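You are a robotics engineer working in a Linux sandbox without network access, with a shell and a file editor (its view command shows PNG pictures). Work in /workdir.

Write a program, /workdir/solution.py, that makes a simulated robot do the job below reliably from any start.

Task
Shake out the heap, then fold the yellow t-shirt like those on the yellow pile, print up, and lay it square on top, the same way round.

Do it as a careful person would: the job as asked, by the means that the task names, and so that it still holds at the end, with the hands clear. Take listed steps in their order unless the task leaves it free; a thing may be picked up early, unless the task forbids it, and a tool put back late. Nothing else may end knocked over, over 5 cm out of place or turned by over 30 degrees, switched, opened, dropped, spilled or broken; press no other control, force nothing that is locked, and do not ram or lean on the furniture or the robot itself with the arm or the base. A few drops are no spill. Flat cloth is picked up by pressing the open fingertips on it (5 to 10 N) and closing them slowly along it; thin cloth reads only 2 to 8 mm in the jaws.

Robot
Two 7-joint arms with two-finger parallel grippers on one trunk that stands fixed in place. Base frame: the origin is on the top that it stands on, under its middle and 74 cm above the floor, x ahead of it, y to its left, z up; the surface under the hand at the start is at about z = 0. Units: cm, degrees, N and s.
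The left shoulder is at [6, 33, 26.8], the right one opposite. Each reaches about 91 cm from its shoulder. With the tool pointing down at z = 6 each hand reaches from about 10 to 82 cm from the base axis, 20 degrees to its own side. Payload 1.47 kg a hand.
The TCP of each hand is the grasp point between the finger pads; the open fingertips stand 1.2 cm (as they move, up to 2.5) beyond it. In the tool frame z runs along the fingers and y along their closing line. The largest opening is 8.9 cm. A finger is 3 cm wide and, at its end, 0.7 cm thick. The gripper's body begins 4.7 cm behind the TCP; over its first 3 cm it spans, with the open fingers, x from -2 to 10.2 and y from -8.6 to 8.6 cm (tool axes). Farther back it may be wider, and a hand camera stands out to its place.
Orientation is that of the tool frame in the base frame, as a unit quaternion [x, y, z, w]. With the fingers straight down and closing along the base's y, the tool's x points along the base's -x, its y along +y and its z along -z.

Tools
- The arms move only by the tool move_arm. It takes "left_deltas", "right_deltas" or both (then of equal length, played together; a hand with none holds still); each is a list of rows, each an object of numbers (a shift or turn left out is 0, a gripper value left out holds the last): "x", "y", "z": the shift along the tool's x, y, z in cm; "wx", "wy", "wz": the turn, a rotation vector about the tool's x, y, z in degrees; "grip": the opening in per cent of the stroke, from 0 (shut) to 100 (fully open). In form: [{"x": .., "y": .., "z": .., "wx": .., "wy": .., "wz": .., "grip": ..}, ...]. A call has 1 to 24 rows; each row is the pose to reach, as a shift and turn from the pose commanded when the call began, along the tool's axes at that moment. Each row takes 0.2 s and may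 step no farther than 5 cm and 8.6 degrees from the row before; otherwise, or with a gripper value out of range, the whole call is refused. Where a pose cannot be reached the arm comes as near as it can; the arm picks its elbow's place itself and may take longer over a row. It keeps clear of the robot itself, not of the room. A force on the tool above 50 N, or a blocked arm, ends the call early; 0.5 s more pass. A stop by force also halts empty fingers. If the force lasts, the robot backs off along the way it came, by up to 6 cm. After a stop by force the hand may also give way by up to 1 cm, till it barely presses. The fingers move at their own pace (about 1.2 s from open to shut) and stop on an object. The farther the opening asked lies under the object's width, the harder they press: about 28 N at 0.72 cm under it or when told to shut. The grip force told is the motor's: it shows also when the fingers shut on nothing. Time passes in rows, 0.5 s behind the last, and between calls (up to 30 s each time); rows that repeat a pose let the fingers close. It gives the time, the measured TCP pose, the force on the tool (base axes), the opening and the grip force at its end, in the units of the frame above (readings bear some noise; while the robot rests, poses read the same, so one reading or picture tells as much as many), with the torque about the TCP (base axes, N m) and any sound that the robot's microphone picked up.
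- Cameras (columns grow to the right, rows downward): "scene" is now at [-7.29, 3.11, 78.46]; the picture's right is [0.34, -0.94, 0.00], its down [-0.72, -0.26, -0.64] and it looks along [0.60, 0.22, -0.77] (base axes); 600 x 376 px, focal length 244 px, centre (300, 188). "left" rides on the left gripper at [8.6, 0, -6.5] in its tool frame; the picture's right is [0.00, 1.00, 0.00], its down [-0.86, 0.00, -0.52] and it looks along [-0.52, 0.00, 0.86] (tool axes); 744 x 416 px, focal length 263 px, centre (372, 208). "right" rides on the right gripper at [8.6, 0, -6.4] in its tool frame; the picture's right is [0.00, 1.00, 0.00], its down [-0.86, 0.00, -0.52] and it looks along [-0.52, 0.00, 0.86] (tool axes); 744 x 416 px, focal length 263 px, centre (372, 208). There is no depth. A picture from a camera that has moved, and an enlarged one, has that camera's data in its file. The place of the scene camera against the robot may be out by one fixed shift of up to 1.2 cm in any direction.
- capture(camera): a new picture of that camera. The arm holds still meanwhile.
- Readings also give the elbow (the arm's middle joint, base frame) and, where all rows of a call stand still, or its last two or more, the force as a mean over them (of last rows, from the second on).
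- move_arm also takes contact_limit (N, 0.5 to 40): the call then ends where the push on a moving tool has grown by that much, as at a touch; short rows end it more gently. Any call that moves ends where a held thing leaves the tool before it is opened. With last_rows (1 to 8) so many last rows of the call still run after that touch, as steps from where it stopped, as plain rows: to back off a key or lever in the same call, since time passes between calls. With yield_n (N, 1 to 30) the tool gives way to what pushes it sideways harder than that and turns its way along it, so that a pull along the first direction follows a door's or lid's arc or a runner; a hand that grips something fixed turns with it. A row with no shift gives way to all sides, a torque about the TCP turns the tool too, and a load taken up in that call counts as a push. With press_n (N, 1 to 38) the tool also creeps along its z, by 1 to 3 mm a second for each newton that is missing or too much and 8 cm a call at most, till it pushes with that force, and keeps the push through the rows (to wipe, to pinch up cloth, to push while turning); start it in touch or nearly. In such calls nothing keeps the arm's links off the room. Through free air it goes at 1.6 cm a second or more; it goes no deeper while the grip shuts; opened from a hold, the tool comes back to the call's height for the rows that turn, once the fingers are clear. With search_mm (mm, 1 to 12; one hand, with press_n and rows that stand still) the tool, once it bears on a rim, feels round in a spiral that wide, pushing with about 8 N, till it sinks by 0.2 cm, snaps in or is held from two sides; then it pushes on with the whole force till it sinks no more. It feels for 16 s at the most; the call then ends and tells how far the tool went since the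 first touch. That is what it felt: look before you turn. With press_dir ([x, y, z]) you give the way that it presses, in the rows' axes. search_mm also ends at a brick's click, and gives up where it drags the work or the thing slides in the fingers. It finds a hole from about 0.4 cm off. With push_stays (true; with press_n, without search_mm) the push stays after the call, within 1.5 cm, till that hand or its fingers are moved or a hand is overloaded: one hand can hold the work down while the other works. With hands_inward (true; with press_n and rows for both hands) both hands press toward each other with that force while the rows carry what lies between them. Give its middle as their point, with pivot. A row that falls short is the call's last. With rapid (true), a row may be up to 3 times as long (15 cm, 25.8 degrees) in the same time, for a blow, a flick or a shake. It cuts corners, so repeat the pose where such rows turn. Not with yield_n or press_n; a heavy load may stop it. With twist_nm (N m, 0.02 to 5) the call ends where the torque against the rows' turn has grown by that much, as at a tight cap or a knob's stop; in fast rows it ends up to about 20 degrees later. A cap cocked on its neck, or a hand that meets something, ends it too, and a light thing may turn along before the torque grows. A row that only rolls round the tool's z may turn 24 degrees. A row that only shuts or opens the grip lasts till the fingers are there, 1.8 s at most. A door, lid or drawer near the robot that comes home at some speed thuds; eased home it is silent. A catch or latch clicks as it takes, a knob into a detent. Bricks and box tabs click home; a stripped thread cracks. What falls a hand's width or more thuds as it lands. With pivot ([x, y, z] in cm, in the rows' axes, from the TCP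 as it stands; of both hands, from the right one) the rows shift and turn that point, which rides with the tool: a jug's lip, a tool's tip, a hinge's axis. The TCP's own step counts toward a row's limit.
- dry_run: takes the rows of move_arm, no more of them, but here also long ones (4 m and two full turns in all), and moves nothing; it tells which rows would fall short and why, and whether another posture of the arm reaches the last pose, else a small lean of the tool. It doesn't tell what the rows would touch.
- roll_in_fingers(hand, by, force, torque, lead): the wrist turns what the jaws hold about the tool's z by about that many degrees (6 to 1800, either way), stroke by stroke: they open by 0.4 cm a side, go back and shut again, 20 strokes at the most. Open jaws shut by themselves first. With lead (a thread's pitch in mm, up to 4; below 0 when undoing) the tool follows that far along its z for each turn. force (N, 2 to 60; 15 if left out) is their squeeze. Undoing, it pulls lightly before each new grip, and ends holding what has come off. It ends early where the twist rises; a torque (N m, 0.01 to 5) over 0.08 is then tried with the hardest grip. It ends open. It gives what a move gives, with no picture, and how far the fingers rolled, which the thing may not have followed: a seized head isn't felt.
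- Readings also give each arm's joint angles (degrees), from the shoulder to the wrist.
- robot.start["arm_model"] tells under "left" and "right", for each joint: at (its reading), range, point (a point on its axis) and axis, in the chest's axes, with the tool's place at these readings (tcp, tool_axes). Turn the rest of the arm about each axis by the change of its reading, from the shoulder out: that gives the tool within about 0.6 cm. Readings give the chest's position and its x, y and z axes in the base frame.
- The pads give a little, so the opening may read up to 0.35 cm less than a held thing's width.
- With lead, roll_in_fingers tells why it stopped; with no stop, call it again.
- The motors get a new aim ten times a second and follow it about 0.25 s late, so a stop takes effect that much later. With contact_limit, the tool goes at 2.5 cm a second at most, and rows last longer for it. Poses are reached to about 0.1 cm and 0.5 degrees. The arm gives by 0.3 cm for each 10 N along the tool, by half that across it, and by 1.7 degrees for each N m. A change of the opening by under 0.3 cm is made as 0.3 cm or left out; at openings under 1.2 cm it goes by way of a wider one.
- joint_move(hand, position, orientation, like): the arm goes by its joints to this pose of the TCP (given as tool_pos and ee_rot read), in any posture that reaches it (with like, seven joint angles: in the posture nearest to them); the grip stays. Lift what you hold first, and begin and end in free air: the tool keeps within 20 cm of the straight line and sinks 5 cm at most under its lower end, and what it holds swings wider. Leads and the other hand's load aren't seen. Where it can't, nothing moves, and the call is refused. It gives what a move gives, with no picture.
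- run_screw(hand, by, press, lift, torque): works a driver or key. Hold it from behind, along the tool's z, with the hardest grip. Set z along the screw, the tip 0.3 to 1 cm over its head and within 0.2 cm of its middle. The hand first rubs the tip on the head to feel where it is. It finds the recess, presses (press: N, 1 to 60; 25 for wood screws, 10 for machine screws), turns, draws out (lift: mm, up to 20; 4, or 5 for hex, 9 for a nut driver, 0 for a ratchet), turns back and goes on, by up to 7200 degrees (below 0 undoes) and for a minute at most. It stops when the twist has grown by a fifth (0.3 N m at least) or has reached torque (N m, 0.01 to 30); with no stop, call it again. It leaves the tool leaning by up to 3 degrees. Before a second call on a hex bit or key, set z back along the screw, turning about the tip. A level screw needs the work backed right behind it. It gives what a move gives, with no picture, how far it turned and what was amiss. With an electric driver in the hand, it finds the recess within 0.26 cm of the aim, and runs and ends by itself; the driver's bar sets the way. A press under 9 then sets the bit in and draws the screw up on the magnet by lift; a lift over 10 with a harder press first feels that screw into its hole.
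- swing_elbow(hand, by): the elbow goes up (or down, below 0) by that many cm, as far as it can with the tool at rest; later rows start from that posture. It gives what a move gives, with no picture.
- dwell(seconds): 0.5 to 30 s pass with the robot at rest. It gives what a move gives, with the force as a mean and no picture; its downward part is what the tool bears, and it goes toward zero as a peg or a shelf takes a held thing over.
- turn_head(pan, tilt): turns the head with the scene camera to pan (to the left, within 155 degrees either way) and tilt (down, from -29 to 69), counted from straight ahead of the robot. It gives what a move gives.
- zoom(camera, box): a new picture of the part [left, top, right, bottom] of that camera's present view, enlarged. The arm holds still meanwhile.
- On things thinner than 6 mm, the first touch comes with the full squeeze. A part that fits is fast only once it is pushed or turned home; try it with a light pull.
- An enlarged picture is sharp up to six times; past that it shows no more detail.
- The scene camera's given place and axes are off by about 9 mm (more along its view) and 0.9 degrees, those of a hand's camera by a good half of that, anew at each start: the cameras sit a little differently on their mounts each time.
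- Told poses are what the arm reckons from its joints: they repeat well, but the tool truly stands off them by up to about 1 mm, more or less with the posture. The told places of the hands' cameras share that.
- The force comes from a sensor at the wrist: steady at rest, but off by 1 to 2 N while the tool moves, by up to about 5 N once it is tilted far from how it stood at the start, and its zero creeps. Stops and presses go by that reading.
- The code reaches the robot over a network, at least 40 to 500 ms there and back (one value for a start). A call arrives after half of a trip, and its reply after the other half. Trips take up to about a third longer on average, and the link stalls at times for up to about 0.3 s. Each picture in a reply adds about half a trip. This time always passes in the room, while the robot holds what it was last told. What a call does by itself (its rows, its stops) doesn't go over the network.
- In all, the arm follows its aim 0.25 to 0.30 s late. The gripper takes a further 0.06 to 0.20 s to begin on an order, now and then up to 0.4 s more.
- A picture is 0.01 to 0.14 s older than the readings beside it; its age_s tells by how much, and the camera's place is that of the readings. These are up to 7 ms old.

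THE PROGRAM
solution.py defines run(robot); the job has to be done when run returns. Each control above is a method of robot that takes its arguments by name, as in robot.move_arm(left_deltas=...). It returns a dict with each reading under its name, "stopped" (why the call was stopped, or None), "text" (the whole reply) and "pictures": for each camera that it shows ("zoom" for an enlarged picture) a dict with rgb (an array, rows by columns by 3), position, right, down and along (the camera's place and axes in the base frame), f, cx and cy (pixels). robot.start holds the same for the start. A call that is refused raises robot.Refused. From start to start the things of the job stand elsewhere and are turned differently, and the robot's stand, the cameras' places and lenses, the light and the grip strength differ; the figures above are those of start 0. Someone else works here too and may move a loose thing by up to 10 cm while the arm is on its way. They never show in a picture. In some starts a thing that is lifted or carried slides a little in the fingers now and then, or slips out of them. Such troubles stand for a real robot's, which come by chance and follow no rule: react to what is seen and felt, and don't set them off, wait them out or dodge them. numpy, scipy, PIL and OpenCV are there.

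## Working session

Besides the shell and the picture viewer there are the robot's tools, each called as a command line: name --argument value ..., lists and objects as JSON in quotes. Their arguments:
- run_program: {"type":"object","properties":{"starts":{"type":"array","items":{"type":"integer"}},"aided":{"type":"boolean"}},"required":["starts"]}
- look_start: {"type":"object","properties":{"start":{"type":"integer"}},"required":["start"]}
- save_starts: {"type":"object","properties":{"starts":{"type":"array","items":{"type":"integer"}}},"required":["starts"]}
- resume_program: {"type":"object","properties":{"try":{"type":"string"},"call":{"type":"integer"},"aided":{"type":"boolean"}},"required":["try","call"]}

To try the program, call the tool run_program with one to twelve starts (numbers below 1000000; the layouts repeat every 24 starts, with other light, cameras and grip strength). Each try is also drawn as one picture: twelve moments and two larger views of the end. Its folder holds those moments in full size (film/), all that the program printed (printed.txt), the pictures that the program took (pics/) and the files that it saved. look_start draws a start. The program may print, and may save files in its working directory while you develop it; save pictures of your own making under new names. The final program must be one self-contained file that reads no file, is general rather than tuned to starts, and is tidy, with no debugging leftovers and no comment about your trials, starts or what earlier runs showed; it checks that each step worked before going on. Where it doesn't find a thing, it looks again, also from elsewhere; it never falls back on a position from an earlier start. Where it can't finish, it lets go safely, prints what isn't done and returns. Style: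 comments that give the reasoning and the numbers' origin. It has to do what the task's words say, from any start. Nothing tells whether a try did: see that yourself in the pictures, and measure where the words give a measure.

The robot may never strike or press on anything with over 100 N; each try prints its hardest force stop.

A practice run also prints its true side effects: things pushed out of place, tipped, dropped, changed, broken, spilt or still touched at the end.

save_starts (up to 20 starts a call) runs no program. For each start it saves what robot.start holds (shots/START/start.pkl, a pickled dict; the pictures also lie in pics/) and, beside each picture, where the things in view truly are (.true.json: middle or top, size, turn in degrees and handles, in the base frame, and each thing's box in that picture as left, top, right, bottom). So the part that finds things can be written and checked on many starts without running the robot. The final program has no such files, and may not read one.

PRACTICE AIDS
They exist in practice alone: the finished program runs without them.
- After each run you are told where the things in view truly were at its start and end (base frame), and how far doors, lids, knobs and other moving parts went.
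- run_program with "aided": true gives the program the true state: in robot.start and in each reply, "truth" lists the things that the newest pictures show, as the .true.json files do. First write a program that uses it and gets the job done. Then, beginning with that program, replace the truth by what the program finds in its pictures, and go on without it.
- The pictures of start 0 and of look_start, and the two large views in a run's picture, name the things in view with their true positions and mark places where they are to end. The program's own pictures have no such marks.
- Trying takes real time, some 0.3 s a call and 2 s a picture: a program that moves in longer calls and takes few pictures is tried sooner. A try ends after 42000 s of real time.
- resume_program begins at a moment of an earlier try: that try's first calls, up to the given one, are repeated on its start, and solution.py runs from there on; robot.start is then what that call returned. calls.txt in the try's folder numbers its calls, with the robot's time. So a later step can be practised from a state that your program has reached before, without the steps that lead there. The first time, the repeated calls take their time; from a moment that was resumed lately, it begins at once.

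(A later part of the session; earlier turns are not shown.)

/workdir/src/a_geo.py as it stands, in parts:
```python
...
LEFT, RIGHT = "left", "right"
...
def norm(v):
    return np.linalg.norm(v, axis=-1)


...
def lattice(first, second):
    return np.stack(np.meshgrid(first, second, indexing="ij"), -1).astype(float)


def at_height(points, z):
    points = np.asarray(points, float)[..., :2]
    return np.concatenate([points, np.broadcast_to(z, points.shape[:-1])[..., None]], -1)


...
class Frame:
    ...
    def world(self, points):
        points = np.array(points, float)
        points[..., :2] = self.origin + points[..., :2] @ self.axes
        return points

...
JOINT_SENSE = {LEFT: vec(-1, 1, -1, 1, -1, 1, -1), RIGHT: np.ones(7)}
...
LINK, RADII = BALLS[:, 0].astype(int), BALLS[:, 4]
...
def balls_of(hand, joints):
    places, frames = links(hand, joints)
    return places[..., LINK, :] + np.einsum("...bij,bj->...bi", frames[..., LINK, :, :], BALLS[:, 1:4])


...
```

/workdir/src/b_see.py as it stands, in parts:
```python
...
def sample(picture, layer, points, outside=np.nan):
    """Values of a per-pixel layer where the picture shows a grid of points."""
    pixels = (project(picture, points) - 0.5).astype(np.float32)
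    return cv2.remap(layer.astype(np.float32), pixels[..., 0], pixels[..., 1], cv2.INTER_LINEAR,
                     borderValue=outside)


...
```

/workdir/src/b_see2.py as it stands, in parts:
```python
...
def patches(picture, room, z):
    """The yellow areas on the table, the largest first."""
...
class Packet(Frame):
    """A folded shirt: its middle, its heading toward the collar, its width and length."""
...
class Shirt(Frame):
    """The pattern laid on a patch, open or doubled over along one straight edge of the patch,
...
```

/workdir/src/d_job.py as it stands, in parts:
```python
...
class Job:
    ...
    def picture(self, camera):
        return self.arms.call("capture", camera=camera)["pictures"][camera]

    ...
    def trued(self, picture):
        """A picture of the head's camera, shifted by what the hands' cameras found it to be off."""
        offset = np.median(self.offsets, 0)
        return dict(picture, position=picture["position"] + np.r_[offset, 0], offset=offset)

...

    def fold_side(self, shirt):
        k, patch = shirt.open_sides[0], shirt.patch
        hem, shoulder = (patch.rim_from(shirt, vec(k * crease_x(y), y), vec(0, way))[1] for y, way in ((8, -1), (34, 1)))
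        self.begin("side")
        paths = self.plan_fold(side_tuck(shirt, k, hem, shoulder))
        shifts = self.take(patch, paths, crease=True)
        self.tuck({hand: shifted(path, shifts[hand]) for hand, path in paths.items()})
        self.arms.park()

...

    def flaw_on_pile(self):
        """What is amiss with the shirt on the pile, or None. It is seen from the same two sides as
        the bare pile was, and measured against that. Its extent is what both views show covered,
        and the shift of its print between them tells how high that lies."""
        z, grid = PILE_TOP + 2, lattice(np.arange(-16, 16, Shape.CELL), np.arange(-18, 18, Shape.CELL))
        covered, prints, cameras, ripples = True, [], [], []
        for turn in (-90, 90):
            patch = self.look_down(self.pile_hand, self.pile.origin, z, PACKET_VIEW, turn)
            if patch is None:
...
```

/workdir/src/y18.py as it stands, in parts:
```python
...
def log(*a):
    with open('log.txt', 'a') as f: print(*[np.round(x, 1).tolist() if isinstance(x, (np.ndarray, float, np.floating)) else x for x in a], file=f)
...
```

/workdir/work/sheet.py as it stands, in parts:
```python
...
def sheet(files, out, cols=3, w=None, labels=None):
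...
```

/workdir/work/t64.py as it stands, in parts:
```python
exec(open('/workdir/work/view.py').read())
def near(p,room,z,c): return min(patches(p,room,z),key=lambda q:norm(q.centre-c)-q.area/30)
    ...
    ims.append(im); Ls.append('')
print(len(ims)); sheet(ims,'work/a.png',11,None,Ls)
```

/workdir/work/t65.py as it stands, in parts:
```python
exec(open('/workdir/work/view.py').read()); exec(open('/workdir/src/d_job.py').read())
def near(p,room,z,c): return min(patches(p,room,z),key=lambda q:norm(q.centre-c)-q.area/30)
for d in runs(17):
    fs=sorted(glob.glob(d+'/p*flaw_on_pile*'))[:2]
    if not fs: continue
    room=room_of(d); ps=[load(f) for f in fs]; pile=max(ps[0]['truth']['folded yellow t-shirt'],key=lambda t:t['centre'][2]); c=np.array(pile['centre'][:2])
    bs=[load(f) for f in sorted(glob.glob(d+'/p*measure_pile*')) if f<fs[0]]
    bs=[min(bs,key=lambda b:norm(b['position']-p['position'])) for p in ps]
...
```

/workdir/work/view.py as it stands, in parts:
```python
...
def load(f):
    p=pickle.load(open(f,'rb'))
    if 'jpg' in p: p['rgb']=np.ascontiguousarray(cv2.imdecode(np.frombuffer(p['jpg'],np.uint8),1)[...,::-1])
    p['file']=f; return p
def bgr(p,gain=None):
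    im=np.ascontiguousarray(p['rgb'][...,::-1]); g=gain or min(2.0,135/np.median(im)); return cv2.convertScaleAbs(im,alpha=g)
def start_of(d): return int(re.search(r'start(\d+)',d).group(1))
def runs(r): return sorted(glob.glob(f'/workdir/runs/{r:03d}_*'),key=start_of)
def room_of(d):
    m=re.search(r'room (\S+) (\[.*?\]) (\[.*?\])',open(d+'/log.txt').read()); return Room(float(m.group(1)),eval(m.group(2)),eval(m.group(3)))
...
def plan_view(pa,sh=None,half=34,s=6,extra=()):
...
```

run_program --starts '[72,73,75,76,77,80,84,87,89,91,92,94]' --aided false

```text
start 72: the program ran to its end; ended at 945 s after 499 calls; force stops 0; side effects: none; picture: runs/018_start72/film.png
truly, at the start (base frame, cm): yellow t-shirt middle [51.2, 29.5, 2.2], its own corners (two of the hem, then the upper outer ends) [[47.6, 25.3, 0.3], [51.3, 30.2, 0.2], [56.8, 25.3, 0.1], [42.4, 38.1, 0.2]], the middle of its top edge [53.9, 34.7, 0.2], 22% lying open
truly, at the end (base frame, cm): yellow t-shirt middle [33.6, -38.7, 5.5], its own corners (two of the hem, then the upper outer ends) [[42.4, -36.9, 5.5], [41.0, -39.4, 4.9], [37.5, -42.5, 7.2], [38.9, -41.6, 6.0]], the middle of its top edge [45.6, -39.4, 4.3], 26% lying open; folded yellow t-shirt middle [34.1, -38.3, 3.1], turned -89.0 degrees; folded yellow t-shirt middle [34.9, -38.7, 1.0], turned -91.0 degrees
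truly, parts that move: window sash turns from 0 (shut) to 80 (open) degrees: 0 at the start, 0 to 0 on the way, 0 at the end
23 s: shaking out
102 s: diagonal
142 s: sleeves
170 s: hem
192 s: side
211 s: side
234 s: across
260 s: carry
Trying again, as the packet is not neat: it measures 22 by 24 cm
267 s: shaking out
351 s: diagonal
384 s: sleeves
410 s: shaking out
515 s: sleeves
543 s: shaking out
651 s: shaking out
671 s: shaking out
748 s: sleeves
788 s: hem
818 s: side
843 s: side
868 s: across
890 s: carry
909 s: pile
Done: the shirt is folded and lies on the pile.

start 73: the program ran to its end; ended at 195 s after 103 calls; force stops 0; side effects: none; picture: runs/018_start73/film.png
truly, at the start (base frame, cm): yellow t-shirt middle [43.6, -3.6, 2.2], its own corners (two of the hem, then the upper outer ends) [[38.2, -2.4, 0.3], [44.3, -3.4, 0.2], [42.5, -10.5, 0.1], [47.0, 8.2, 0.2]], the middle of its top edge [49.4, -3.6, 0.2], 22% lying open
truly, at the end (base frame, cm): yellow t-shirt middle [33.2, 1.6, 0.4], its own corners (two of the hem, then the upper outer ends) [[43.3, 26.9, 0.2], [12.3, 19.2, 0.4], [19.8, -13.6, 0.1], [51.9, -5.1, 0.1]], the middle of its top edge [37.9, -17.6, 0.2], 95% lying open
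truly, parts that move: window sash turns from 0 (shut) to 80 (open) degrees: 0 at the start, 0 to 0 on the way, 0 at the end
28 s: shaking out
117 s: sleeves
153 s: hem
Trying again, as a move was stopped: stopped in row 7 (left hand): the arm was blocked (arm near the other arm); the commanded pose is now the measured one
Trying again, as a move was stopped: stopped in row 6 (left hand): the arm was blocked (arm near the other arm); the commanded pose is now the measured one
Trying again, as a move was stopped: stopped in row 6 (left hand): the arm was blocked (arm near the other arm); the commanded pose is now the measured one
Trying again, as a move was stopped: stopped in row 5 (left hand): the arm was blocked (arm near the other arm); the commanded pose is now the measured one
Trying again, as a move was stopped: stopped in row 5 (left hand): the arm was blocked (arm near the other arm); the commanded pose is now the measured one
Trying again, as a move was stopped: stopped in row 5 (left hand): the arm was blocked (arm near the other arm); the commanded pose is now the measured one
Trying again, as a move was stopped: stopped in row 4 (left hand): the arm was blocked (arm near the other arm); the commanded pose is now the measured one
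Trying again, as a move was stopped: stopped in row 5 (left hand): the arm was blocked (arm near the other arm); the commanded pose is now the measured one
Trying again, as a move was stopped: stopped in row 3 (left hand): the arm was blocked (arm near the other arm); the commanded pose is now the measured one
Trying again, as a move was stopped: stopped in row 3 (left hand): the arm was blocked (arm near the other arm); the commanded pose is now the measured one
Trying again, as a move was stopped: stopped in row 3 (left hand): the arm was blocked (arm near the other arm); the commanded pose is now the measured one
Trying again, as a move was stopped: stopped in row 3 (left hand): the arm was blocked (arm near the other arm); the commanded pose is now the measured one
The hands are not clear yet, as a move was stopped: stopped in row 4 (left hand): the arm was blocked (arm near the other arm); the commanded pose is now the measured one
The hands are not clear yet, as a move was stopped: stopped in row 4 (left hand): the arm was blocked (upper arm on the other arm); the commanded pose is now the measured one
The hands are not clear yet, as a move was stopped: stopped in row 3 (left hand): the arm was blocked (arm near the other arm); the commanded pose is now the measured one
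Not done: the shirt is not folded and laid on the pile.

start 75: the program ran to its end; ended at 318 s after 170 calls; force stops 0; side effects: none; picture: runs/018_start75/film.png
truly, at the start (base frame, cm): yellow t-shirt middle [43.6, 5.2, 2.2], its own corners (two of the hem, then the upper outer ends) [[38.4, 7.0, 0.3], [44.3, 5.3, 0.2], [41.6, -1.6, 0.1], [48.5, 16.5, 0.2]], the middle of its top edge [49.3, 4.5, 0.2], 22% lying open
truly, at the end (base frame, cm): yellow t-shirt middle [-27.0, -44.0, 5.3], its own corners (two of the hem, then the upper outer ends) [[-20.2, -43.5, 4.9], [-19.3, -47.7, 4.6], [-19.3, -43.3, 5.0], [-24.6, -52.0, 6.0]], the middle of its top edge [-16.3, -49.5, 3.7], 28% lying open
truly, parts that move: window sash turns from 0 (shut) to 80 (open) degrees: 0 at the start, 0 to 0 on the way, 0 at the end
29 s: shaking out
112 s: sleeves
143 s: hem
175 s: side
196 s: side
226 s: across
254 s: carry
277 s: pile
Done: the shirt is folded and lies on the pile.

start 76: the program ran to its end; ended at 428 s after 228 calls; force stops 0; side effects: none; picture: runs/018_start76/film.png
truly, at the start (base frame, cm): yellow t-shirt middle [48.1, -4.7, 2.2], its own corners (two of the hem, then the upper outer ends) [[42.7, -3.6, 0.3], [48.8, -4.4, 0.2], [47.2, -11.6, 0.1], [51.2, 7.2, 0.2]], the middle of its top edge [53.9, -4.5, 0.2], 22% lying open
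truly, at the end (base frame, cm): yellow t-shirt middle [-19.1, -40.1, 5.5], its own corners (two of the hem, then the upper outer ends) [[-12.2, -47.5, 5.4], [-14.3, -48.5, 5.2], [-18.5, -46.2, 6.6], [-16.6, -47.1, 6.4]], the middle of its top edge [-13.3, -49.3, 5.0], 26% lying open
28 s: shaking out
102 s: sleeves
137 s: shaking out
201 s: sleeves
236 s: hem
266 s: side
293 s: side
325 s: across
358 s: carry
381 s: pile
Done: the shirt is folded and lies on the pile.

start 77: the program ran to its end; ended at 331 s after 157 calls; force stops 0; side effects: none; picture: runs/018_start77/film.png
truly, at the start (base frame, cm): yellow t-shirt middle [45.8, 15.9, 2.2], its own corners (two of the hem, then the upper outer ends) [[40.5, 14.0, 0.3], [46.2, 16.4, 0.2], [48.5, 9.4, 0.1], [42.5, 27.7, 0.2]], the middle of its top edge [50.7, 18.9, 0.2], 22% lying open
truly, at the end (base frame, cm): yellow t-shirt middle [31.9, -61.5, 5.5], its own corners (two of the hem, then the upper outer ends) [[40.6, -58.9, 5.5], [39.9, -59.1, 5.0], [38.1, -63.3, 5.8], [35.3, -62.8, 6.4]], the middle of its top edge [42.3, -57.8, 4.3], 26% lying open; folded yellow t-shirt middle [32.6, -60.4, 3.1], turned -74.0 degrees; folded yellow t-shirt middle [33.5, -60.3, 1.0], turned -75.0 degrees
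27 s: shaking out
114 s: sleeves
146 s: hem
176 s: side
199 s: side
231 s: across
265 s: carry
290 s: pile
Done: the shirt is folded and lies on the pile.

start 80: the program ran to its end; ended at 879 s after 494 calls; force stops 0; side effects: none; picture: runs/018_start80/film.png
truly, at the start (base frame, cm): yellow t-shirt middle [47.4, 11.3, 2.2], its own corners (two of the hem, then the upper outer ends) [[43.4, 15.1, 0.3], [48.1, 11.1, 0.2], [42.9, 5.9, 0.1], [56.5, 19.6, 0.2]], the middle of its top edge [52.4, 8.3, 0.2], 22% lying open
truly, at the end (base frame, cm): yellow t-shirt middle [-21.6, -39.2, 5.5], its own corners (two of the hem, then the upper outer ends) [[-12.0, -42.6, 4.7], [-16.9, -43.5, 5.0], [-15.0, -44.2, 5.5], [-21.5, -46.2, 6.1]], the middle of its top edge [-10.7, -43.8, 4.3], 28% lying open
truly, parts that move: window sash turns from 0 (shut) to 80 (open) degrees: 0 at the start, 0 to 0 on the way, 0 at the end
30 s: shaking out
104 s: sleeves
134 s: hem
157 s: side
176 s: side
203 s: across
229 s: carry
Trying again, as the right arm fell short
262 s: shaking out
344 s: sleeves
368 s: hem
400 s: side
419 s: side
455 s: across
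483 s: carry
507 s: pile
Trying again, as the shirt does not lie neatly on the pile: its print does not show
591 s: shaking out
666 s: sleeves
697 s: hem
721 s: side
749 s: side
779 s: across
804 s: carry
830 s: pile
Done: the shirt is folded and lies on the pile.

start 84: the program ran to its end; ended at 840 s after 443 calls; force stops 0; side effects: none; picture: runs/018_start84/film.png
truly, at the start (base frame, cm): yellow t-shirt middle [44.3, 8.7, 2.2], its own corners (two of the hem, then the upper outer ends) [[39.7, 11.8, 0.3], [45.0, 8.6, 0.2], [40.7, 2.7, 0.1], [52.0, 18.3, 0.2]], the middle of its top edge [49.7, 6.5, 0.2], 22% lying open
truly, at the end (base frame, cm): yellow t-shirt middle [-24.1, -37.0, 5.6], its own corners (two of the hem, then the upper outer ends) [[-16.2, -42.9, 4.3], [-18.1, -43.5, 4.9], [-25.8, -42.3, 7.3], [-22.0, -42.1, 6.9]], the middle of its top edge [-16.6, -44.4, 4.3], 24% lying open
truly, parts that move: window sash turns from 0 (shut) to 80 (open) degrees: 0 at the start, 0 to 0 on the way, 0 at the end
30 s: shaking out
134 s: sleeves
170 s: shaking out
245 s: sleeves
276 s: hem
305 s: side
325 s: side
360 s: across
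390 s: carry
417 s: pile
Trying again, as the shirt does not lie neatly on the pile: it is wrinkled
512 s: shaking out
593 s: sleeves
622 s: hem
647 s: side
664 s: side
698 s: across
769 s: carry
793 s: pile
Done: the shirt is folded and lies on the pile.

start 87: the program ran to its end; ended at 530 s after 264 calls; force stops 0; side effects: none; picture: runs/018_start87/film.png
truly, at the start (base frame, cm): yellow t-shirt middle [43.1, -6.6, 2.2], its own corners (two of the hem, then the upper outer ends) [[37.6, -5.3, 0.3], [43.8, -6.4, 0.2], [41.9, -13.5, 0.1], [46.6, 5.2, 0.2]], the middle of its top edge [48.9, -6.6, 0.2], 22% lying open
truly, at the end (base frame, cm): yellow t-shirt middle [-28.0, -39.9, 5.5], its own corners (two of the hem, then the upper outer ends) [[-24.4, -47.8, 4.8], [-26.3, -48.5, 5.3], [-28.5, -46.3, 6.0], [-31.5, -46.2, 6.1]], the middle of its top edge [-25.2, -50.5, 4.4], 27% lying open
truly, parts that move: window sash turns from 0 (shut) to 80 (open) degrees: 0 at the start, 0 to 0 on the way, 0 at the end
41 s: shaking out
161 s: diagonal
202 s: shaking out
284 s: sleeves
327 s: hem
373 s: side
394 s: side
428 s: across
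456 s: carry
482 s: pile
Done: the shirt is folded and lies on the pile.

start 89: the program ran to its end; ended at 699 s after 384 calls; force stops 0; side effects: none; picture: runs/018_start89/film.png
truly, at the start (base frame, cm): yellow t-shirt middle [41.3, 20.7, 2.2], its own corners (two of the hem, then the upper outer ends) [[35.8, 20.2, 0.3], [41.9, 21.1, 0.2], [42.3, 13.7, 0.1], [41.1, 33.0, 0.2]], the middle of its top edge [46.8, 22.4, 0.2], 22% lying open
truly, at the end (base frame, cm): yellow t-shirt middle [13.9, -62.1, 5.7], its own corners (two of the hem, then the upper outer ends) [[23.6, -62.0, 5.5], [22.7, -68.8, 5.0], [16.4, -63.9, 6.8], [18.2, -64.5, 6.0]], the middle of its top edge [24.8, -62.1, 5.4], 25% lying open; folded yellow t-shirt middle [14.4, -61.2, 3.1], turned -104.0 degrees; pink cloth middle [49.7, -56.2, 1.5], its own corners [[42.7, -52.3, 0.1], [39.2, -58.0, 1.0], [58.9, -58.7, 0.1], [56.3, -46.3, 0.1]], 30% lying open; folded yellow t-shirt middle [15.0, -62.1, 1.0], turned -105.0 degrees
26 s: shaking out
101 s: sleeves
127 s: hem
164 s: side
181 s: side
202 s: across
230 s: carry
251 s: pile
Trying again, as the shirt does not lie neatly on the pile: it is wrinkled
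322 s: shaking out
392 s: sleeves
432 s: hem
473 s: hem
510 s: sleeves
542 s: hem
578 s: side
596 s: side
616 s: across
642 s: carry
661 s: pile
Done: the shirt is folded and lies on the pile.

start 91: the program ran to its end; ended at 363 s after 178 calls; force stops 0; side effects: none; picture: runs/018_start91/film.png
truly, at the start (base frame, cm): yellow t-shirt middle [45.9, 18.8, 2.2], its own corners (two of the hem, then the upper outer ends) [[40.9, 16.4, 0.3], [46.3, 19.4, 0.2], [49.3, 12.6, 0.1], [41.3, 30.2, 0.2]], the middle of its top edge [50.4, 22.4, 0.2], 22% lying open
truly, at the end (base frame, cm): yellow t-shirt middle [30.8, -62.4, 5.4], its own corners (two of the hem, then the upper outer ends) [[38.5, -61.0, 4.9], [39.2, -60.7, 5.2], [33.9, -66.0, 6.4], [38.2, -66.2, 6.0]], the middle of its top edge [42.1, -64.1, 4.3], 27% lying open; folded yellow t-shirt middle [31.7, -61.5, 3.1], turned -83.0 degrees; folded yellow t-shirt middle [32.8, -61.4, 1.0], turned -84.0 degrees
truly, parts that move: window sash turns from 0 (shut) to 80 (open) degrees: 0 at the start, 0 to 0 on the way, 0 at the end
26 s: shaking out
109 s: sleeves
144 s: hem
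182 s: sleeves
219 s: side
242 s: side
271 s: across
301 s: carry
323 s: pile
Done: the shirt is folded and lies on the pile.

start 92: the program ran to its end; ended at 773 s after 382 calls; force stops 0; side effects: none; picture: runs/018_start92/film.png
truly, at the start (base frame, cm): yellow t-shirt middle [39.7, 24.8, 2.2], its own corners (two of the hem, then the upper outer ends) [[35.0, 21.8, 0.3], [40.0, 25.4, 0.2], [43.8, 19.1, 0.1], [33.8, 35.6, 0.1]], the middle of its top edge [43.8, 28.9, 0.2], 22% lying open
truly, at the end (base frame, cm): yellow t-shirt middle [24.6, -56.7, 5.4], its own corners (two of the hem, then the upper outer ends) [[32.7, -57.5, 4.7], [30.4, -58.9, 5.1], [33.0, -58.3, 4.3], [28.9, -60.3, 5.6]], the middle of its top edge [36.4, -56.3, 3.1], 29% lying open; folded yellow t-shirt middle [24.4, -55.9, 3.1], turned -98.0 degrees; folded yellow t-shirt middle [25.0, -57.1, 1.0], turned -100.0 degrees; pink cloth middle [54.7, -51.2, 1.5], its own corners [[47.7, -47.3, 0.1], [44.2, -53.0, 1.0], [63.9, -53.7, 0.1], [61.3, -41.3, 0.1]], 30% lying open
truly, parts that move: window sash turns from 0 (shut) to 80 (open) degrees: 0 at the start, 0 to 0 on the way, 0 at the end
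26 s: shaking out
113 s: sleeves
147 s: hem
175 s: side
197 s: side
225 s: across
255 s: carry
280 s: pile
Trying again, as the shirt does not lie neatly on the pile: its edges are off those of the pile
369 s: shaking out
493 s: sleeves
527 s: hem
556 s: hem
586 s: hem
615 s: side
638 s: side
665 s: across
702 s: carry
728 s: pile
Done: the shirt is folded and lies on the pile.

start 94: the program ran to its end; ended at 414 s after 207 calls; force stops 0; side effects: none; picture: runs/018_start94/film.png
truly, at the start (base frame, cm): yellow t-shirt middle [47.5, 19.0, 2.2], its own corners (two of the hem, then the upper outer ends) [[42.1, 17.5, 0.3], [48.0, 19.5, 0.2], [49.7, 12.3, 0.1], [45.1, 31.0, 0.2]], the middle of its top edge [52.6, 21.6, 0.2], 22% lying open
truly, at the end (base frame, cm): yellow t-shirt middle [30.4, -58.0, 5.5], its own corners (two of the hem, then the upper outer ends) [[35.3, -58.2, 5.0], [34.4, -60.2, 5.0], [37.4, -57.8, 4.9], [33.1, -65.6, 5.4]], the middle of its top edge [42.5, -62.7, 4.3], 27% lying open; folded yellow t-shirt middle [32.2, -58.7, 3.1], turned -114.0 degrees; folded yellow t-shirt middle [32.5, -59.0, 1.0], turned -116.0 degrees
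truly, parts that move: window sash turns from 0 (shut) to 80 (open) degrees: 0 at the start, 0 to 0 on the way, 0 at the end
26 s: shaking out
116 s: diagonal
158 s: sleeves
185 s: hem
212 s: sleeves
241 s: hem
269 s: side
296 s: side
322 s: across
346 s: carry
368 s: pile
Done: the shirt is folded and lies on the pile.
```

```bash
cd /workdir; ls runs | grep 018; ls runs/018_start75 | head -30; ls runs/018_start75/film; cat runs/018_start75/printed.txt | tail -5; for d in runs/018_*; do echo $d $(grep -o "r=[0-9]*" $d/log.txt | tail -1) $(grep -o "t=[0-9.]*" $d/log.txt | tail -1); done
```

```text
018_start72
018_start73
018_start75
018_start76
018_start77
018_start80
018_start84
018_start87
018_start89
018_start91
018_start92
018_start94
calls.txt
film
film.png
log.txt
p001_survey_left.pkl
p002_survey_right.pkl
p003_survey_scene.pkl
p004_survey_scene.pkl
p005_survey_scene.pkl
p006_survey-meas-look_right.pkl
p007_-look_scene.pkl
p008_-look_zoom.pkl
p009_shake_out-look_left.pkl
p010_shake_out-trai-take_left.pkl
p011_shake_out-trai-look_scene.pkl
p012_shake_out-trai-look_zoom.pkl
p013_shake_out-trai-take_right.pkl
p014_shake_out-trai-look_scene.pkl
p015_shake_out-trai-look_zoom.pkl
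p016_shake_out-take_left.pkl
p017_-look_scene.pkl
p018_-look_zoom.pkl
p019_by_sleeves-take_left.pkl
p020_by_sleeves-take_right.pkl
p021_-look_scene.pkl
p022_-look_zoom.pkl
p023_by_hem-take_left.pkl
p024_by_hem-take_right.pkl
p025_-look_scene.pkl
p026_-look_zoom.pkl
00_0s.png
01_10s.png
02_30s.png
03_55s.png
04_81s.png
05_101s.png
06_119s.png
07_158s.png
08_196s.png
09_223s.png
10_263s.png
11_318s.png
196 s: side
226 s: across
254 s: carry
277 s: pile
Done: the shirt is folded and lies on the pile.
runs/018_start72 r=19396 t=945.0
runs/018_start73 r=4382 t=195.2
runs/018_start75 r=6454 t=317.8
runs/018_start76 r=8974 t=428.1
runs/018_start77 r=6879 t=331.0
runs/018_start80 r=17268 t=879.0
runs/018_start84 r=16759 t=840.3
runs/018_start87 r=9865 t=530.0
runs/018_start89 r=13340 t=698.9
runs/018_start91 r=7723 t=363.3
runs/018_start92 r=15005 t=772.9
runs/018_start94 r=8640 t=414.2
```

```bash
cd /workdir; cat > work/t67.py <<'EOF'
exec(open('/workdir/work/view.py').read()); exec(open('/workdir/src/d_job.py').read())
def near(p,room,z,c): return min(patches(p,room,z),key=lambda q:norm(q.centre-c)-q.area/30)
ims=[];K=7
for d in runs(int(sys.argv[1])):
    allf=sorted(glob.glob(d+'/p*flaw_on_pile*'))
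    if not allf: continue
    room=room_of(d); cs=re.findall(r'<< measure_pile (\[.*?\]) (\S+)',open(d+'/log.txt').read()); c=np.array(eval(cs[-1][0]))
    groups=[]
    for f in allf:
        n=int(re.search(r'/p(\d+)',f).group(1))
        if groups and n-groups[-1][-1][0]<3: groups[-1].append((n,f))
        else: groups.append([(n,f)])
    for gi,g in enumerate(groups):
        fs=[f for n,f in g]; ps=[load(f) for f in fs]
        bs=[load(f) for f in sorted(glob.glob(d+'/p*measure_pile*')) if f<fs[0]][-2:]
        j=Job.__new__(Job); j.pile_views=[Packet(near(b,room,4.1,c)) for b in bs]; j.pile=j.pile_views[0]; j.pile_hand=RIGHT
        it=iter(ps); j.look_down=lambda h,cc,z,H,t: near(next(it),room,z,c)
        loc={}
        def tr(fr,ev,arg):
            if fr.f_code.co_name=='flaw_on_pile':
                def l(fr,ev,arg):
                    if ev=='return': loc.update(fr.f_locals)
                    return l
                return l
        sys.settrace(tr); r=j.flaw_on_pile(); sys.settrace(None)
        if 'height' in loc: print(start_of(d),gi,f"{r} h{loc['height']:.1f} over {loc['overhangs'].round(1).tolist()} print {loc['aside']:.1f},{loc['ahead']:.1f} fill {len(loc['points'])/16/np.ptp(loc['points'],axis=0).prod():.2f} rip {np.round(loc['ripples'],3)} base {norm(loc['base']):.0f}")
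        else: print(start_of(d),gi,r)
        for p in ps:
            b=min(j.pile_views,key=lambda v:norm(v.patch.picture['position']-p['position']))
            gr=at_height(b.world(lattice(np.arange(16,-16,-1/K),np.arange(-15,15,1/K))[...,::-1]),6.1)
            im=np.dstack([sample(p,bgr(p)[...,k],gr,0) for k in range(3)]); im=np.clip(im*215/max(np.percentile(im[...,2],97),1),0,255).astype(np.uint8)
            cv2.rectangle(im,(int((15-9.45)*K),int((16-11.45)*K)),(int((15+9.45)*K),int((16+11.45)*K)),(255,0,0),1)
            cv2.putText(im,f'{start_of(d)}.{gi} {str(r)[:24]}',(1,12),0,0.45,(0,0,0),1); ims.append(im)
sheet(ims,'work/a.png',8,None,['']*len(ims))
EOF
python3 work/t67.py 18
```

```text
72 0 None h7.5 over [[-0.4, -0.4], [0.1, 0.8]] print 0.5,-2.9 fill 0.89 rip [0.059 0.028] base 24
75 0 None h7.4 over [[-0.2, -0.4], [-0.2, 1.3]] print 0.8,-2.1 fill 0.89 rip [0.048 0.043] base 25
76 0 None h8.9 over [[-1.2, -0.7], [1.8, 1.3]] print 1.2,-3.3 fill 0.85 rip [0.024 0.018] base 22
77 0 None h8.1 over [[-0.7, 0.1], [0.6, -0.2]] print -0.1,-4.3 fill 0.88 rip [0.047 0.033] base 25
80 0 its print does not show
80 1 None h7.3 over [[-0.4, 0.8], [1.3, 0.1]] print -0.8,-3.5 fill 0.87 rip [0.037 0.035] base 24
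84 0 it is wrinkled h7.3 over [[-0.4, -0.7], [0.1, 0.3]] print -1.2,-3.9 fill 0.90 rip [0.027 0.141] base 25
84 1 None h8.0 over [[-0.9, -0.4], [0.1, 0.6]] print -0.2,-3.5 fill 0.87 rip [0.044 0.103] base 25
87 0 None h8.2 over [[0.3, 0.1], [0.6, -0.2]] print -0.6,-4.2 fill 0.87 rip [0.059 0.07 ] base 25
89 0 it is wrinkled h7.3 over [[-0.7, 0.1], [0.8, -0.2]] print -0.6,-4.6 fill 0.91 rip [0.1   0.067] base 27
89 1 None h8.2 over [[0.3, 0.1], [0.1, 0.1]] print 0.8,-4.2 fill 0.87 rip [0.024 0.032] base 27
91 0 None h8.2 over [[-0.9, 0.1], [1.3, 0.1]] print 1.3,-3.6 fill 0.85 rip [0.023 0.04 ] base 25
92 0 its edges are off those of the pile h8.5 over [[0.1, -0.2], [1.6, 2.3]] print -1.5,-1.8 fill 0.82 rip [0.067 0.042] base 24
92 1 None h7.9 over [[-0.2, -0.4], [1.8, 1.6]] print -2.0,-2.1 fill 0.86 rip [0.057 0.036] base 24
94 0 None h7.7 over [[-0.4, 0.8], [-0.7, 0.6]] print 0.4,-2.9 fill 0.89 rip [0.032 0.016] base 25
```

View /workdir/work/a.png

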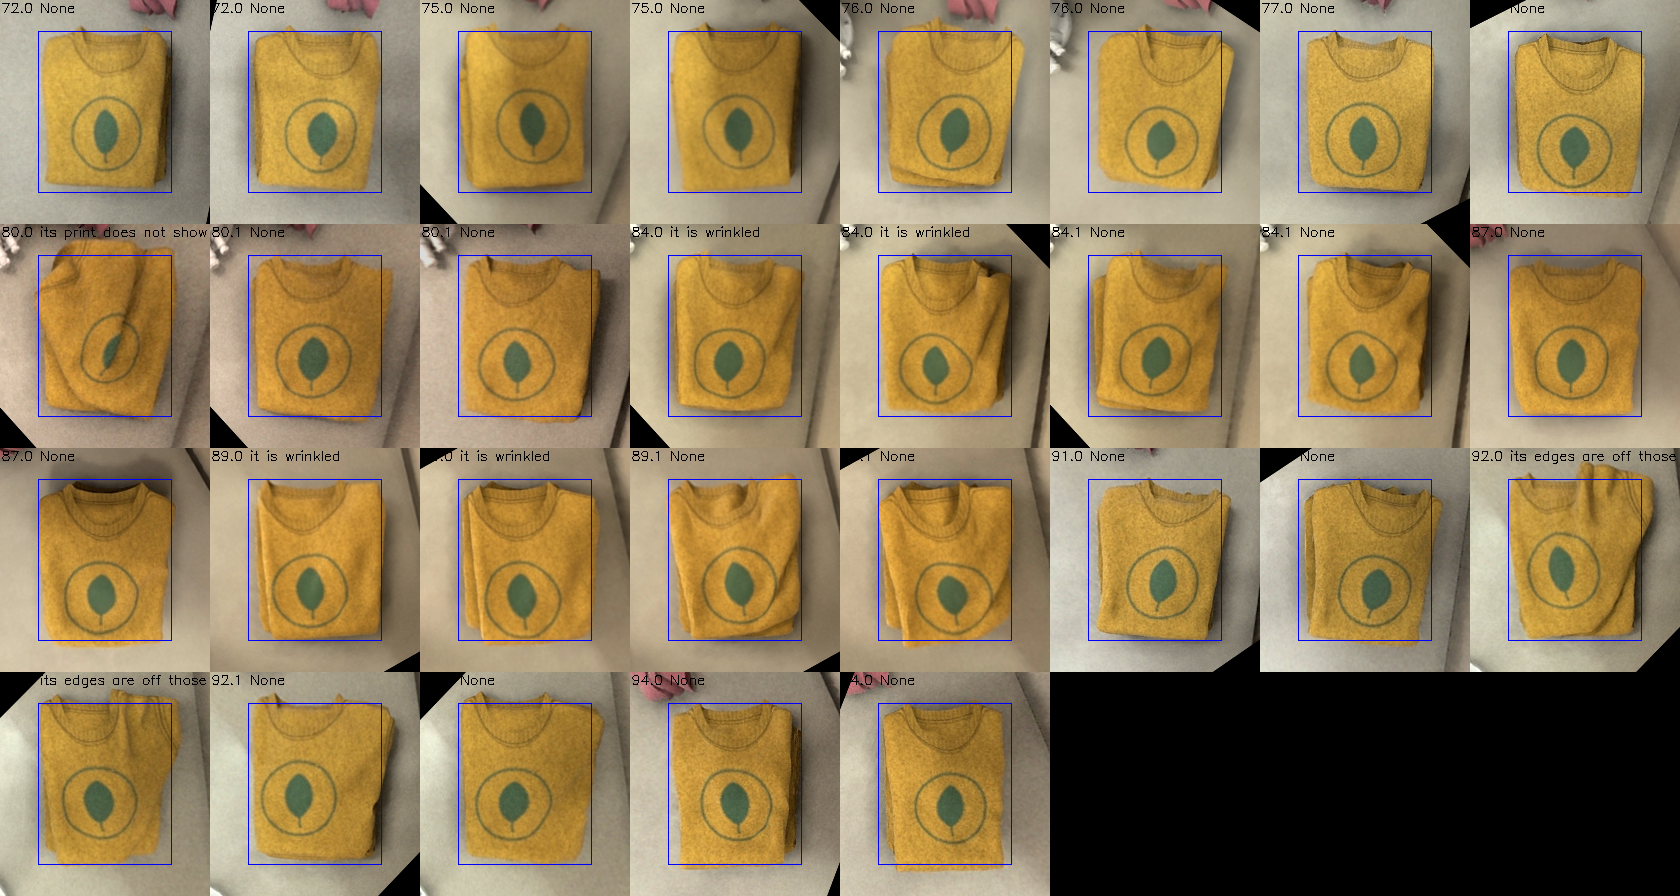

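```bash
cd /workdir; grep -v "pic\|realign" runs/018_start73/log.txt | grep -B9 -A16 -m1 "STOPPED" | sed 's/F \[[^]]*\]//g' | cut -c1-330; grep "^room" runs/018_start73/log.txt; echo; grep -v "pic\|realign" runs/018_start80/log.txt | grep -B12 -A8 -m1 "TROUBLE" | cut -c1-250; grep "^room" runs/018_start80/log.txt
```

```text
[78 t=156.8 r=3609] move {'rapid': True} L 5 [28.9, 17.4, 12.0, 42.6, 0.0, -0.1] w 4.0  el 6 c 5.0 j [11, -32, 25, 163, 18, 48, 63] R 5 [13.4, -7.0, 12.0, 102.0, 0.1, -0.1] w 3.97  el 0 c 4.5 j [72, -32, 3, 165, 2, 47, -29] 
[81 t=159.3 r=3641] move  L 4 [29.1, 17.3, 3.3, 42.6, 0.2, 0.1] w 2.61  el 3 c 3.5 j [8, -12, 31, 167, 15, 23, 67] R 4 [13.2, -7.0, 3.3, 102.5, 0.1, -0.1] w 2.64  el 0 c 1.5 j [71, -12, 4, 169, 2, 23, -29] 
[82 t=160.5 r=3674] move {'press_n': 7} L 3 [29.2, 17.2, 2.7, 42.6, 0.3, -0.1] w 2.64  el 2 c 3.6 j [7, -10, 31, 167, 14, 21, 68] R 3 [13.3, -6.9, 2.7, 102.3, 0.3, 0.0] w 2.67  el 0 c 1.6 j [71, -10, 4, 169, 2, 21, -29] 
[83 t=164.1 r=3840] move {'press_n': 7} L 6 [29.3, 17.1, 2.7, 42.5, 0.5, -0.0] w 0.2  el 2 c 3.6 j [6, -9, 32, 167, 13, 21, 68] R 6 [13.3, -6.8, 2.7, 102.5, 0.1, 0.5] w 0.35  el 0 c 1.7 j [71, -10, 4, 170, 2, 20, -30] 
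>> spread
[84 t=166.1 r=3969] move {'rapid': True} L 7 [47.6, 6.3, 56.3, 0.0, 16.3, -10.4] w 0.2  el 0 c 3.3 j [12, 1, 22, 65, -1, 95, 33] R 7 [19.8, -0.8, 56.3, 60.1, -0.1, -0.6] w 0.32  el 0 c 3.0 j [57, -5, 8, 63, 1, 122, 6] 
[85 t=166.9 r=4017] move  L 1 [48.2, 6.6, 56.9, -0.5, 17.0, -10.7] w 0.2  el 0 c 2.8 j [12, 3, 22, 62, -1, 95, 32] R 1 [19.0, -1.3, 56.7, 59.6, 0.0, 0.0] w 0.32  el 0 c 3.2 j [57, -7, 9, 64, 1, 122, 7] 
[86 t=168.3 r=4094] move {'rapid': True} L 4 [54.2, -16.4, 47.0, -0.2, 24.5, -25.2] w 0.2  el 2 c 1.3 j [27, 22, 27, 66, -13, 60, 52] R 4 [25.1, -24.0, 46.8, 59.7, -0.3, -0.0] w 0.32  el 9 c 7.1 j [54, -44, -13, 111, -9, 112, -18] 
[87 t=172.7 r=4286] move  L 15 [43.0, 26.4, 3.3, -0.5, 0.2, -0.1] w 0.2  el 0 c 7.5 j [0, 6, 10, 149, -2, 25, 11] R 15 [13.9, 18.7, 3.5, 59.6, 0.3, 0.0] w 0.32  el 2 c 2.5 j [69, 27, 13, 116, -10, 38, 28] 
[88 t=174.8 r=4340] move  L 7 [43.1, 26.3, 4.7, -0.5, 0.3, -0.2] w 4.0  el 0 c 7.6 j [0, 3, 10, 148, -1, 28, 10] R 7 [14.0, 18.9, 5.2, 59.7, 0.3, 0.3] w 4.03  el 2 c 2.4 j [69, 25, 13, 116, -9, 40, 28] STOPPED stopped in row 7 (left hand): the arm was blocked (arm near the other arm); the commanded pose is now the measured one
<< TROUBLE spread a move was stopped: stopped in row 7 (left hand): the arm was blocked (arm near the other arm); the commanded pose is now the measured one
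<< TROUBLE by_hem a move was stopped: stopped in row 7 (left hand): the arm was blocked (arm near the other arm); the commanded pose is now the measured one
>> recover
[89 t=176.5 r=4343] move  L 7 [43.0, 26.4, 5.6, -0.5, 0.3, -0.2] w 4.0  el 0 c 7.8 j [0, 2, 10, 148, 0, 30, 10] R 7 [13.9, 18.8, 6.0, 59.6, 0.2, 0.3] w 4.03  el 2 c 2.4 j [68, 24, 14, 116, -9, 41, 28] STOPPED stopped in row 6 (left hand): the arm was blocked (arm near the other arm); the commanded pose is now the measured one
<< TROUBLE recover a move was stopped: stopped in row 6 (left hand): the arm was blocked (arm near the other arm); the commanded pose is now the measured one
>> recover
[90 t=178.1 r=4347] move  L 7 [43.0, 26.4, 6.0, -0.5, 0.3, -0.2] w 4.0  el 0 c 7.6 j [0, 1, 10, 148, 0, 31, 10] R 7 [13.9, 18.7, 6.4, 59.6, 0.2, 0.3] w 4.03  el 2 c 2.4 j [68, 24, 14, 116, -9, 41, 28] STOPPED stopped in row 6 (left hand): the arm was blocked (arm near the other arm); the commanded pose is now the measured one
<< TROUBLE recover a move was stopped: stopped in row 6 (left hand): the arm was blocked (arm near the other arm); the commanded pose is now the measured one
>> recover
[91 t=179.6 r=4350] move  L 7 [42.8, 26.4, 6.3, -0.5, 0.1, -0.1] w 3.97  el 0 c 7.9 j [0, 0, 10, 148, 0, 31, 10] R 7 [13.9, 18.6, 6.7, 59.6, 0.3, 0.0] w 4.03  el 2 c 2.6 j [68, 23, 14, 116, -8, 42, 28] STOPPED stopped in row 5 (left hand): the arm was blocked (arm near the other arm); the commanded pose is now the measured one
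<< TROUBLE recover a move was stopped: stopped in row 5 (left hand): the arm was blocked (arm near the other arm); the commanded pose is now the measured one
>> recover
[92 t=181.1 r=4353] move  L 7 [42.9, 26.4, 6.6, -0.5, 0.2, -0.1] w 3.97  el 0 c 7.8 j [0, -1, 10, 148, 0, 32, 9] R 7 [13.9, 18.6, 7.0, 59.6, 0.3, 0.0] w 4.03  el 2 c 2.6 j [68, 23, 14, 116, -8, 42, 28] STOPPED stopped in row 5 (left hand): the arm was blocked (arm near the other arm); the commanded pose is now the measured one
<< TROUBLE recover a move was stopped: stopped in row 5 (left hand): the arm was blocked (arm near the other arm); the commanded pose is now the measured one
>> recover
[93 t=182.5 r=4356] move  L 7 [42.8, 26.5, 6.9, -0.5, 0.2, -0.1] w 4.0  el 0 c 7.8 j [0, -1, 10, 148, 1, 32, 9] R 7 [13.9, 18.6, 7.2, 59.6, 0.1, 0.1] w 4.03  el 2 c 2.6 j [68, 22, 14, 116, -8, 43, 28] STOPPED stopped in row 5 (left hand): the arm was blocked (arm near the other arm); the commanded pose is now the measured one
room -46.0 [-26.0, -68.0] [54.0, 52.0] 

[133 t=238.1 r=5339] move  R 4 [31.4, 6.8, 4.0, -77.8, 5.5, 11.2] w 5.36 F [0.2, 0.5, 0.1] el 3 c 4.2 j [84, 16, -23, 138, 26, 16, 115] 
[134 t=239.3 r=5375] move {'press_n': 7, 'press_dir': [0.1693952796461734, 0.13410059744227526, 0.9763822350899364]} R 3 [31.4, 6.8, 3.1, -77.8, 5.6, 11.3] w 5.36 F [0.0, 0.5, 0.0] el 3 c 3.8 j [82, 18, -22, 138, 28, 14, 113] 
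[135 t=240.5 r=5420] move {'press_n': 7, 'press_dir': [0.1693952796461734, 0.13410059744227526, 0.9763822350899364]} R 3 [31.4, 6.9, 2.8, -77.8, 5.3, 11.3] w 5.43 F [-1.2, -1.6, 9.7] el 3 c 3.7 j [81, 18, -21, 138, 30, 14, 112] 
[136 t=242.8 r=5518] move {'press_n': 7, 'press_dir': [0.1693952796461734, 0.13410059744227526, 0.9763822350899364]} R 6 [34.3, 7.7, 3.2, -78.0, 6.1, 11.6] w 0.73 F [0.1, 1.9, 9.7] el 4 c 4.2 j [78, 21, -20, 134, 30, 16, 110] 
[137 t=245.3 r=5608] move  R 9 [47.7, 10.1, 29.6, -78.4, -2.2, 9.2] w 0.65 F [0.1, 0.5, -0.8] el 3 c 6.9 j [65, 23, -29, 80, 20, 76, 112] 
>> joint_plan
<< joint_plan 0.1 4
   need 0.1
[138 t=248.6 r=5711] join {'like': [85, -26, -10, 93, 2, 118, 57]} R 0 [13.0, -8.1, 50.5, 19.9, -7.0, -4.5] w 0.6 F [0.1, 0.0, -0.7] el 2 c 7.5 j [81, -25, -8, 93, 3, 119, 56] 
[139 t=249.9 r=5756] join {'like': [103, -35, 6, 91, 10, 132, 32]} R 0 [-4.1, -20.0, 54.0, 81.9, -1.3, -9.0] w 0.6 F [0.0, -0.3, -0.7] el 4 c 5.9 j [98, -35, 8, 91, 11, 133, 29] 
REFUSED joint_move Trouble('joint_move was refused: it found no way there; nothing moved')
[140 t=251.3 r=5800] move {'rapid': True} R 8 [-8.5, -13.6, 49.6, 104.5, 2.7, -9.3] w 0.6 F [0.7, -0.2, -0.9] el 3 c 6.1 j [106, -27, 10, 95, 7, 122, 13] 
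<< TROUBLE carry the right arm fell short
<< TROUBLE stack the right arm fell short
>> recover
>> set_down
>> joint_plan
<< joint_plan 3.2 3
[141 t=253.7 r=5876] join {'like': [90, -41, 7, 95, 7, 131, -5]} R 0 [-0.2, -20.0, 53.3, 104.3, -0.0, -5.8] w 0.6 F [0.1, 0.1, -0.9] el 6 c 6.0 j [87, -41, 8, 95, 7, 131, -7] 
[142 t=255.6 r=5932] join {'like': [72, -34, -5, 102, -5, 114, -23]} R 0 [18.0, -12.3, 49.2, 88.9, 1.1, -2.6] w 0.6 F [0.2, 0.5, -0.7] el 2 c 7.6 j [72, -34, -5, 102, -5, 114, -23] 
[143 t=257.0 r=5972] join {'like': [44, -17, 0, 113, 0, 84, 0]} R 0 [34.0, -6.0, 35.9, 44.2, -0.2, -0.2] w 0.6 F [0.5, 0.3, -1.0] el 0 c 7.6 j [43, -17, 1, 113, 0, 84, 0] 
room -45.0 [-27.0, -59.0] [53.0, 61.0] 
```

```bash
cd /workdir; cat > work/t68.py <<'EOF'
exec(open('/workdir/work/view.py').read())
R=[]
for d in runs(15)+runs(16)+runs(17)+runs(18):
    J={}; best=(99,)
    for l in open(d+'/log.txt'):
        if not re.match(r'\[\d+ t=',l): continue
        for h,j in re.findall(r'([LR]) \d+ \[[^\]]*\] w .*? j (\[[^\]]*\])',l): J[{'L':LEFT,'R':RIGHT}[h]]=np.array(eval(j))*JOINT_SENSE[{'L':LEFT,'R':RIGHT}[h]]
        if len(J)==2:
            a,b=balls_of(LEFT,J[LEFT]),balls_of(RIGHT,J[RIGHT]); g=cdist(a,b)-RADII[:,None]-RADII; i,k=np.unravel_index(g.argmin(),g.shape)
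            r=(round(float(g.min()),1),int(i),int(k),l[:5],'STOP' if 'other arm' in l else '')
            if r[4]: print(d[-11:],r)
            elif r<best: best=r
    R.append((best,d[-11:]))
for r in sorted(R)[:12]: print(r)
EOF
python3 work/t68.py; tail -5 runs/018_start73/log.txt | cut -c1-300
cat > work/t69.py <<'EOF'
exec(open('/workdir/work/view.py').read())
ims=[]
for s in sys.argv[1:]:
    d=f'/workdir/runs/018_start{s}'; room=room_of(d); fs=sorted(glob.glob(d+'/p*.pkl'))
    for i,f in enumerate(fs):
        if not re.search(r'\d_-look_zoom',f): continue
        nxt=re.search(r'\d_([a-z_]+?)[-_](look|take|trai|meas|hove|left|right)',os.path.basename(fs[i+1])); nxt=nxt.group(1) if nxt else '?'
        if nxt in('fold_side','measure_pile') and '/p' in f and 'fold_side' in fs[i-2]: continue
        p=load(f); q=patches(p,room,0.5)[0]
        if q.area<480: continue
        sh=Shirt(q); im=plan_view(q,sh,32,3); cv2.putText(im,f"{s}:{os.path.basename(f)[1:4]} m{sh.misfit:.1f} >{nxt[:9]}",(1,12),0,0.45,(0,0,255) if nxt=='shake_out' else (0,0,0),1); ims.append(im)
sheet(ims,'work/a.png',10,None,['']*len(ims))
EOF
python3 work/t69.py 72 76 84 87 89 92 94
```

```text
018_start73 (7.4, 9, 10, '[88 t', 'STOP')
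018_start73 (7.2, 9, 10, '[89 t', 'STOP')
018_start73 (7.3, 9, 10, '[90 t', 'STOP')
018_start73 (7.2, 9, 10, '[91 t', 'STOP')
018_start73 (7.2, 9, 10, '[92 t', 'STOP')
018_start73 (7.1, 9, 10, '[93 t', 'STOP')
018_start73 (7.1, 9, 10, '[94 t', 'STOP')
018_start73 (7.1, 9, 10, '[95 t', 'STOP')
018_start73 (7.1, 9, 10, '[96 t', 'STOP')
018_start73 (7.1, 9, 10, '[97 t', 'STOP')
018_start73 (7.1, 9, 10, '[98 t', 'STOP')
018_start73 (6.8, 9, 10, '[99 t', 'STOP')
018_start73 (6.9, 9, 10, '[100 ', 'STOP')
018_start73 (7.3, 9, 10, '[101 ', 'STOP')
018_start73 (7.3, 9, 10, '[102 ', 'STOP')
((-4.0, 19, 12, '[208 ', ''), '016_start15')
((-2.4, 22, 22, '[247 ', ''), '016_start12')
((-2.3, 19, 12, '[161 ', ''), '/016_start3')
((-1.8, 19, 20, '[152 ', ''), '016_start13')
((-1.5, 22, 22, '[203 ', ''), '/016_start0')
((-1.4, 22, 22, '[221 ', ''), '/016_start5')
((-1.2, 14, 20, '[228 ', ''), '/016_start4')
((-0.8, 22, 22, '[170 ', ''), '017_start58')
((-0.7, 10, 12, '[279 ', ''), '018_start80')
((-0.5, 22, 22, '[186 ', ''), '017_start71')
((-0.3, 14, 20, '[120 ', ''), '/016_start1')
((-0.2, 12, 8, '[308 ', ''), '018_start89')
>> recover
[102 t=192.9 r=4377] move  L 7 [42.6, 26.4, 8.1, -0.5, 0.2, -0.1] w 4.0 F [-0.4, -0.5, -0.3] el 0 c 7.7 j [0, -3, 10, 148, 1, 35, 9] R 7 [13.9, 18.4, 8.3, 59.6, 0.1, 0.1] w 4.03 F [-0.3, 0.0, 0.0] el 2 c 2.8 j [68, 21, 15, 116, -8, 44, 27] STOPPED stopped in row 3 (left hand): the arm was blocked (a
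<< TROUBLE recover a move was stopped: stopped in row 3 (left hand): the arm was blocked (arm near the other arm); the commanded pose is now the measured one
[103 t=195.2 r=4382] move  L 1 [42.5, 26.6, 8.1, -0.3, 0.2, -0.2] w 8.87 F [-0.2, -0.6, -0.2] el 0 c 7.6 j [0, -4, 10, 149, 1, 35, 9] R 1 [13.9, 18.4, 8.4, 59.6, 0.2, 0.1] w 8.87 F [-0.3, -0.1, -0.1] el 2 c 2.8 j [67, 21, 15, 116, -8, 44, 27] 
NEEDS [0.7, 1.5, 2.1, 3.1, 3.6, 3.6]
```

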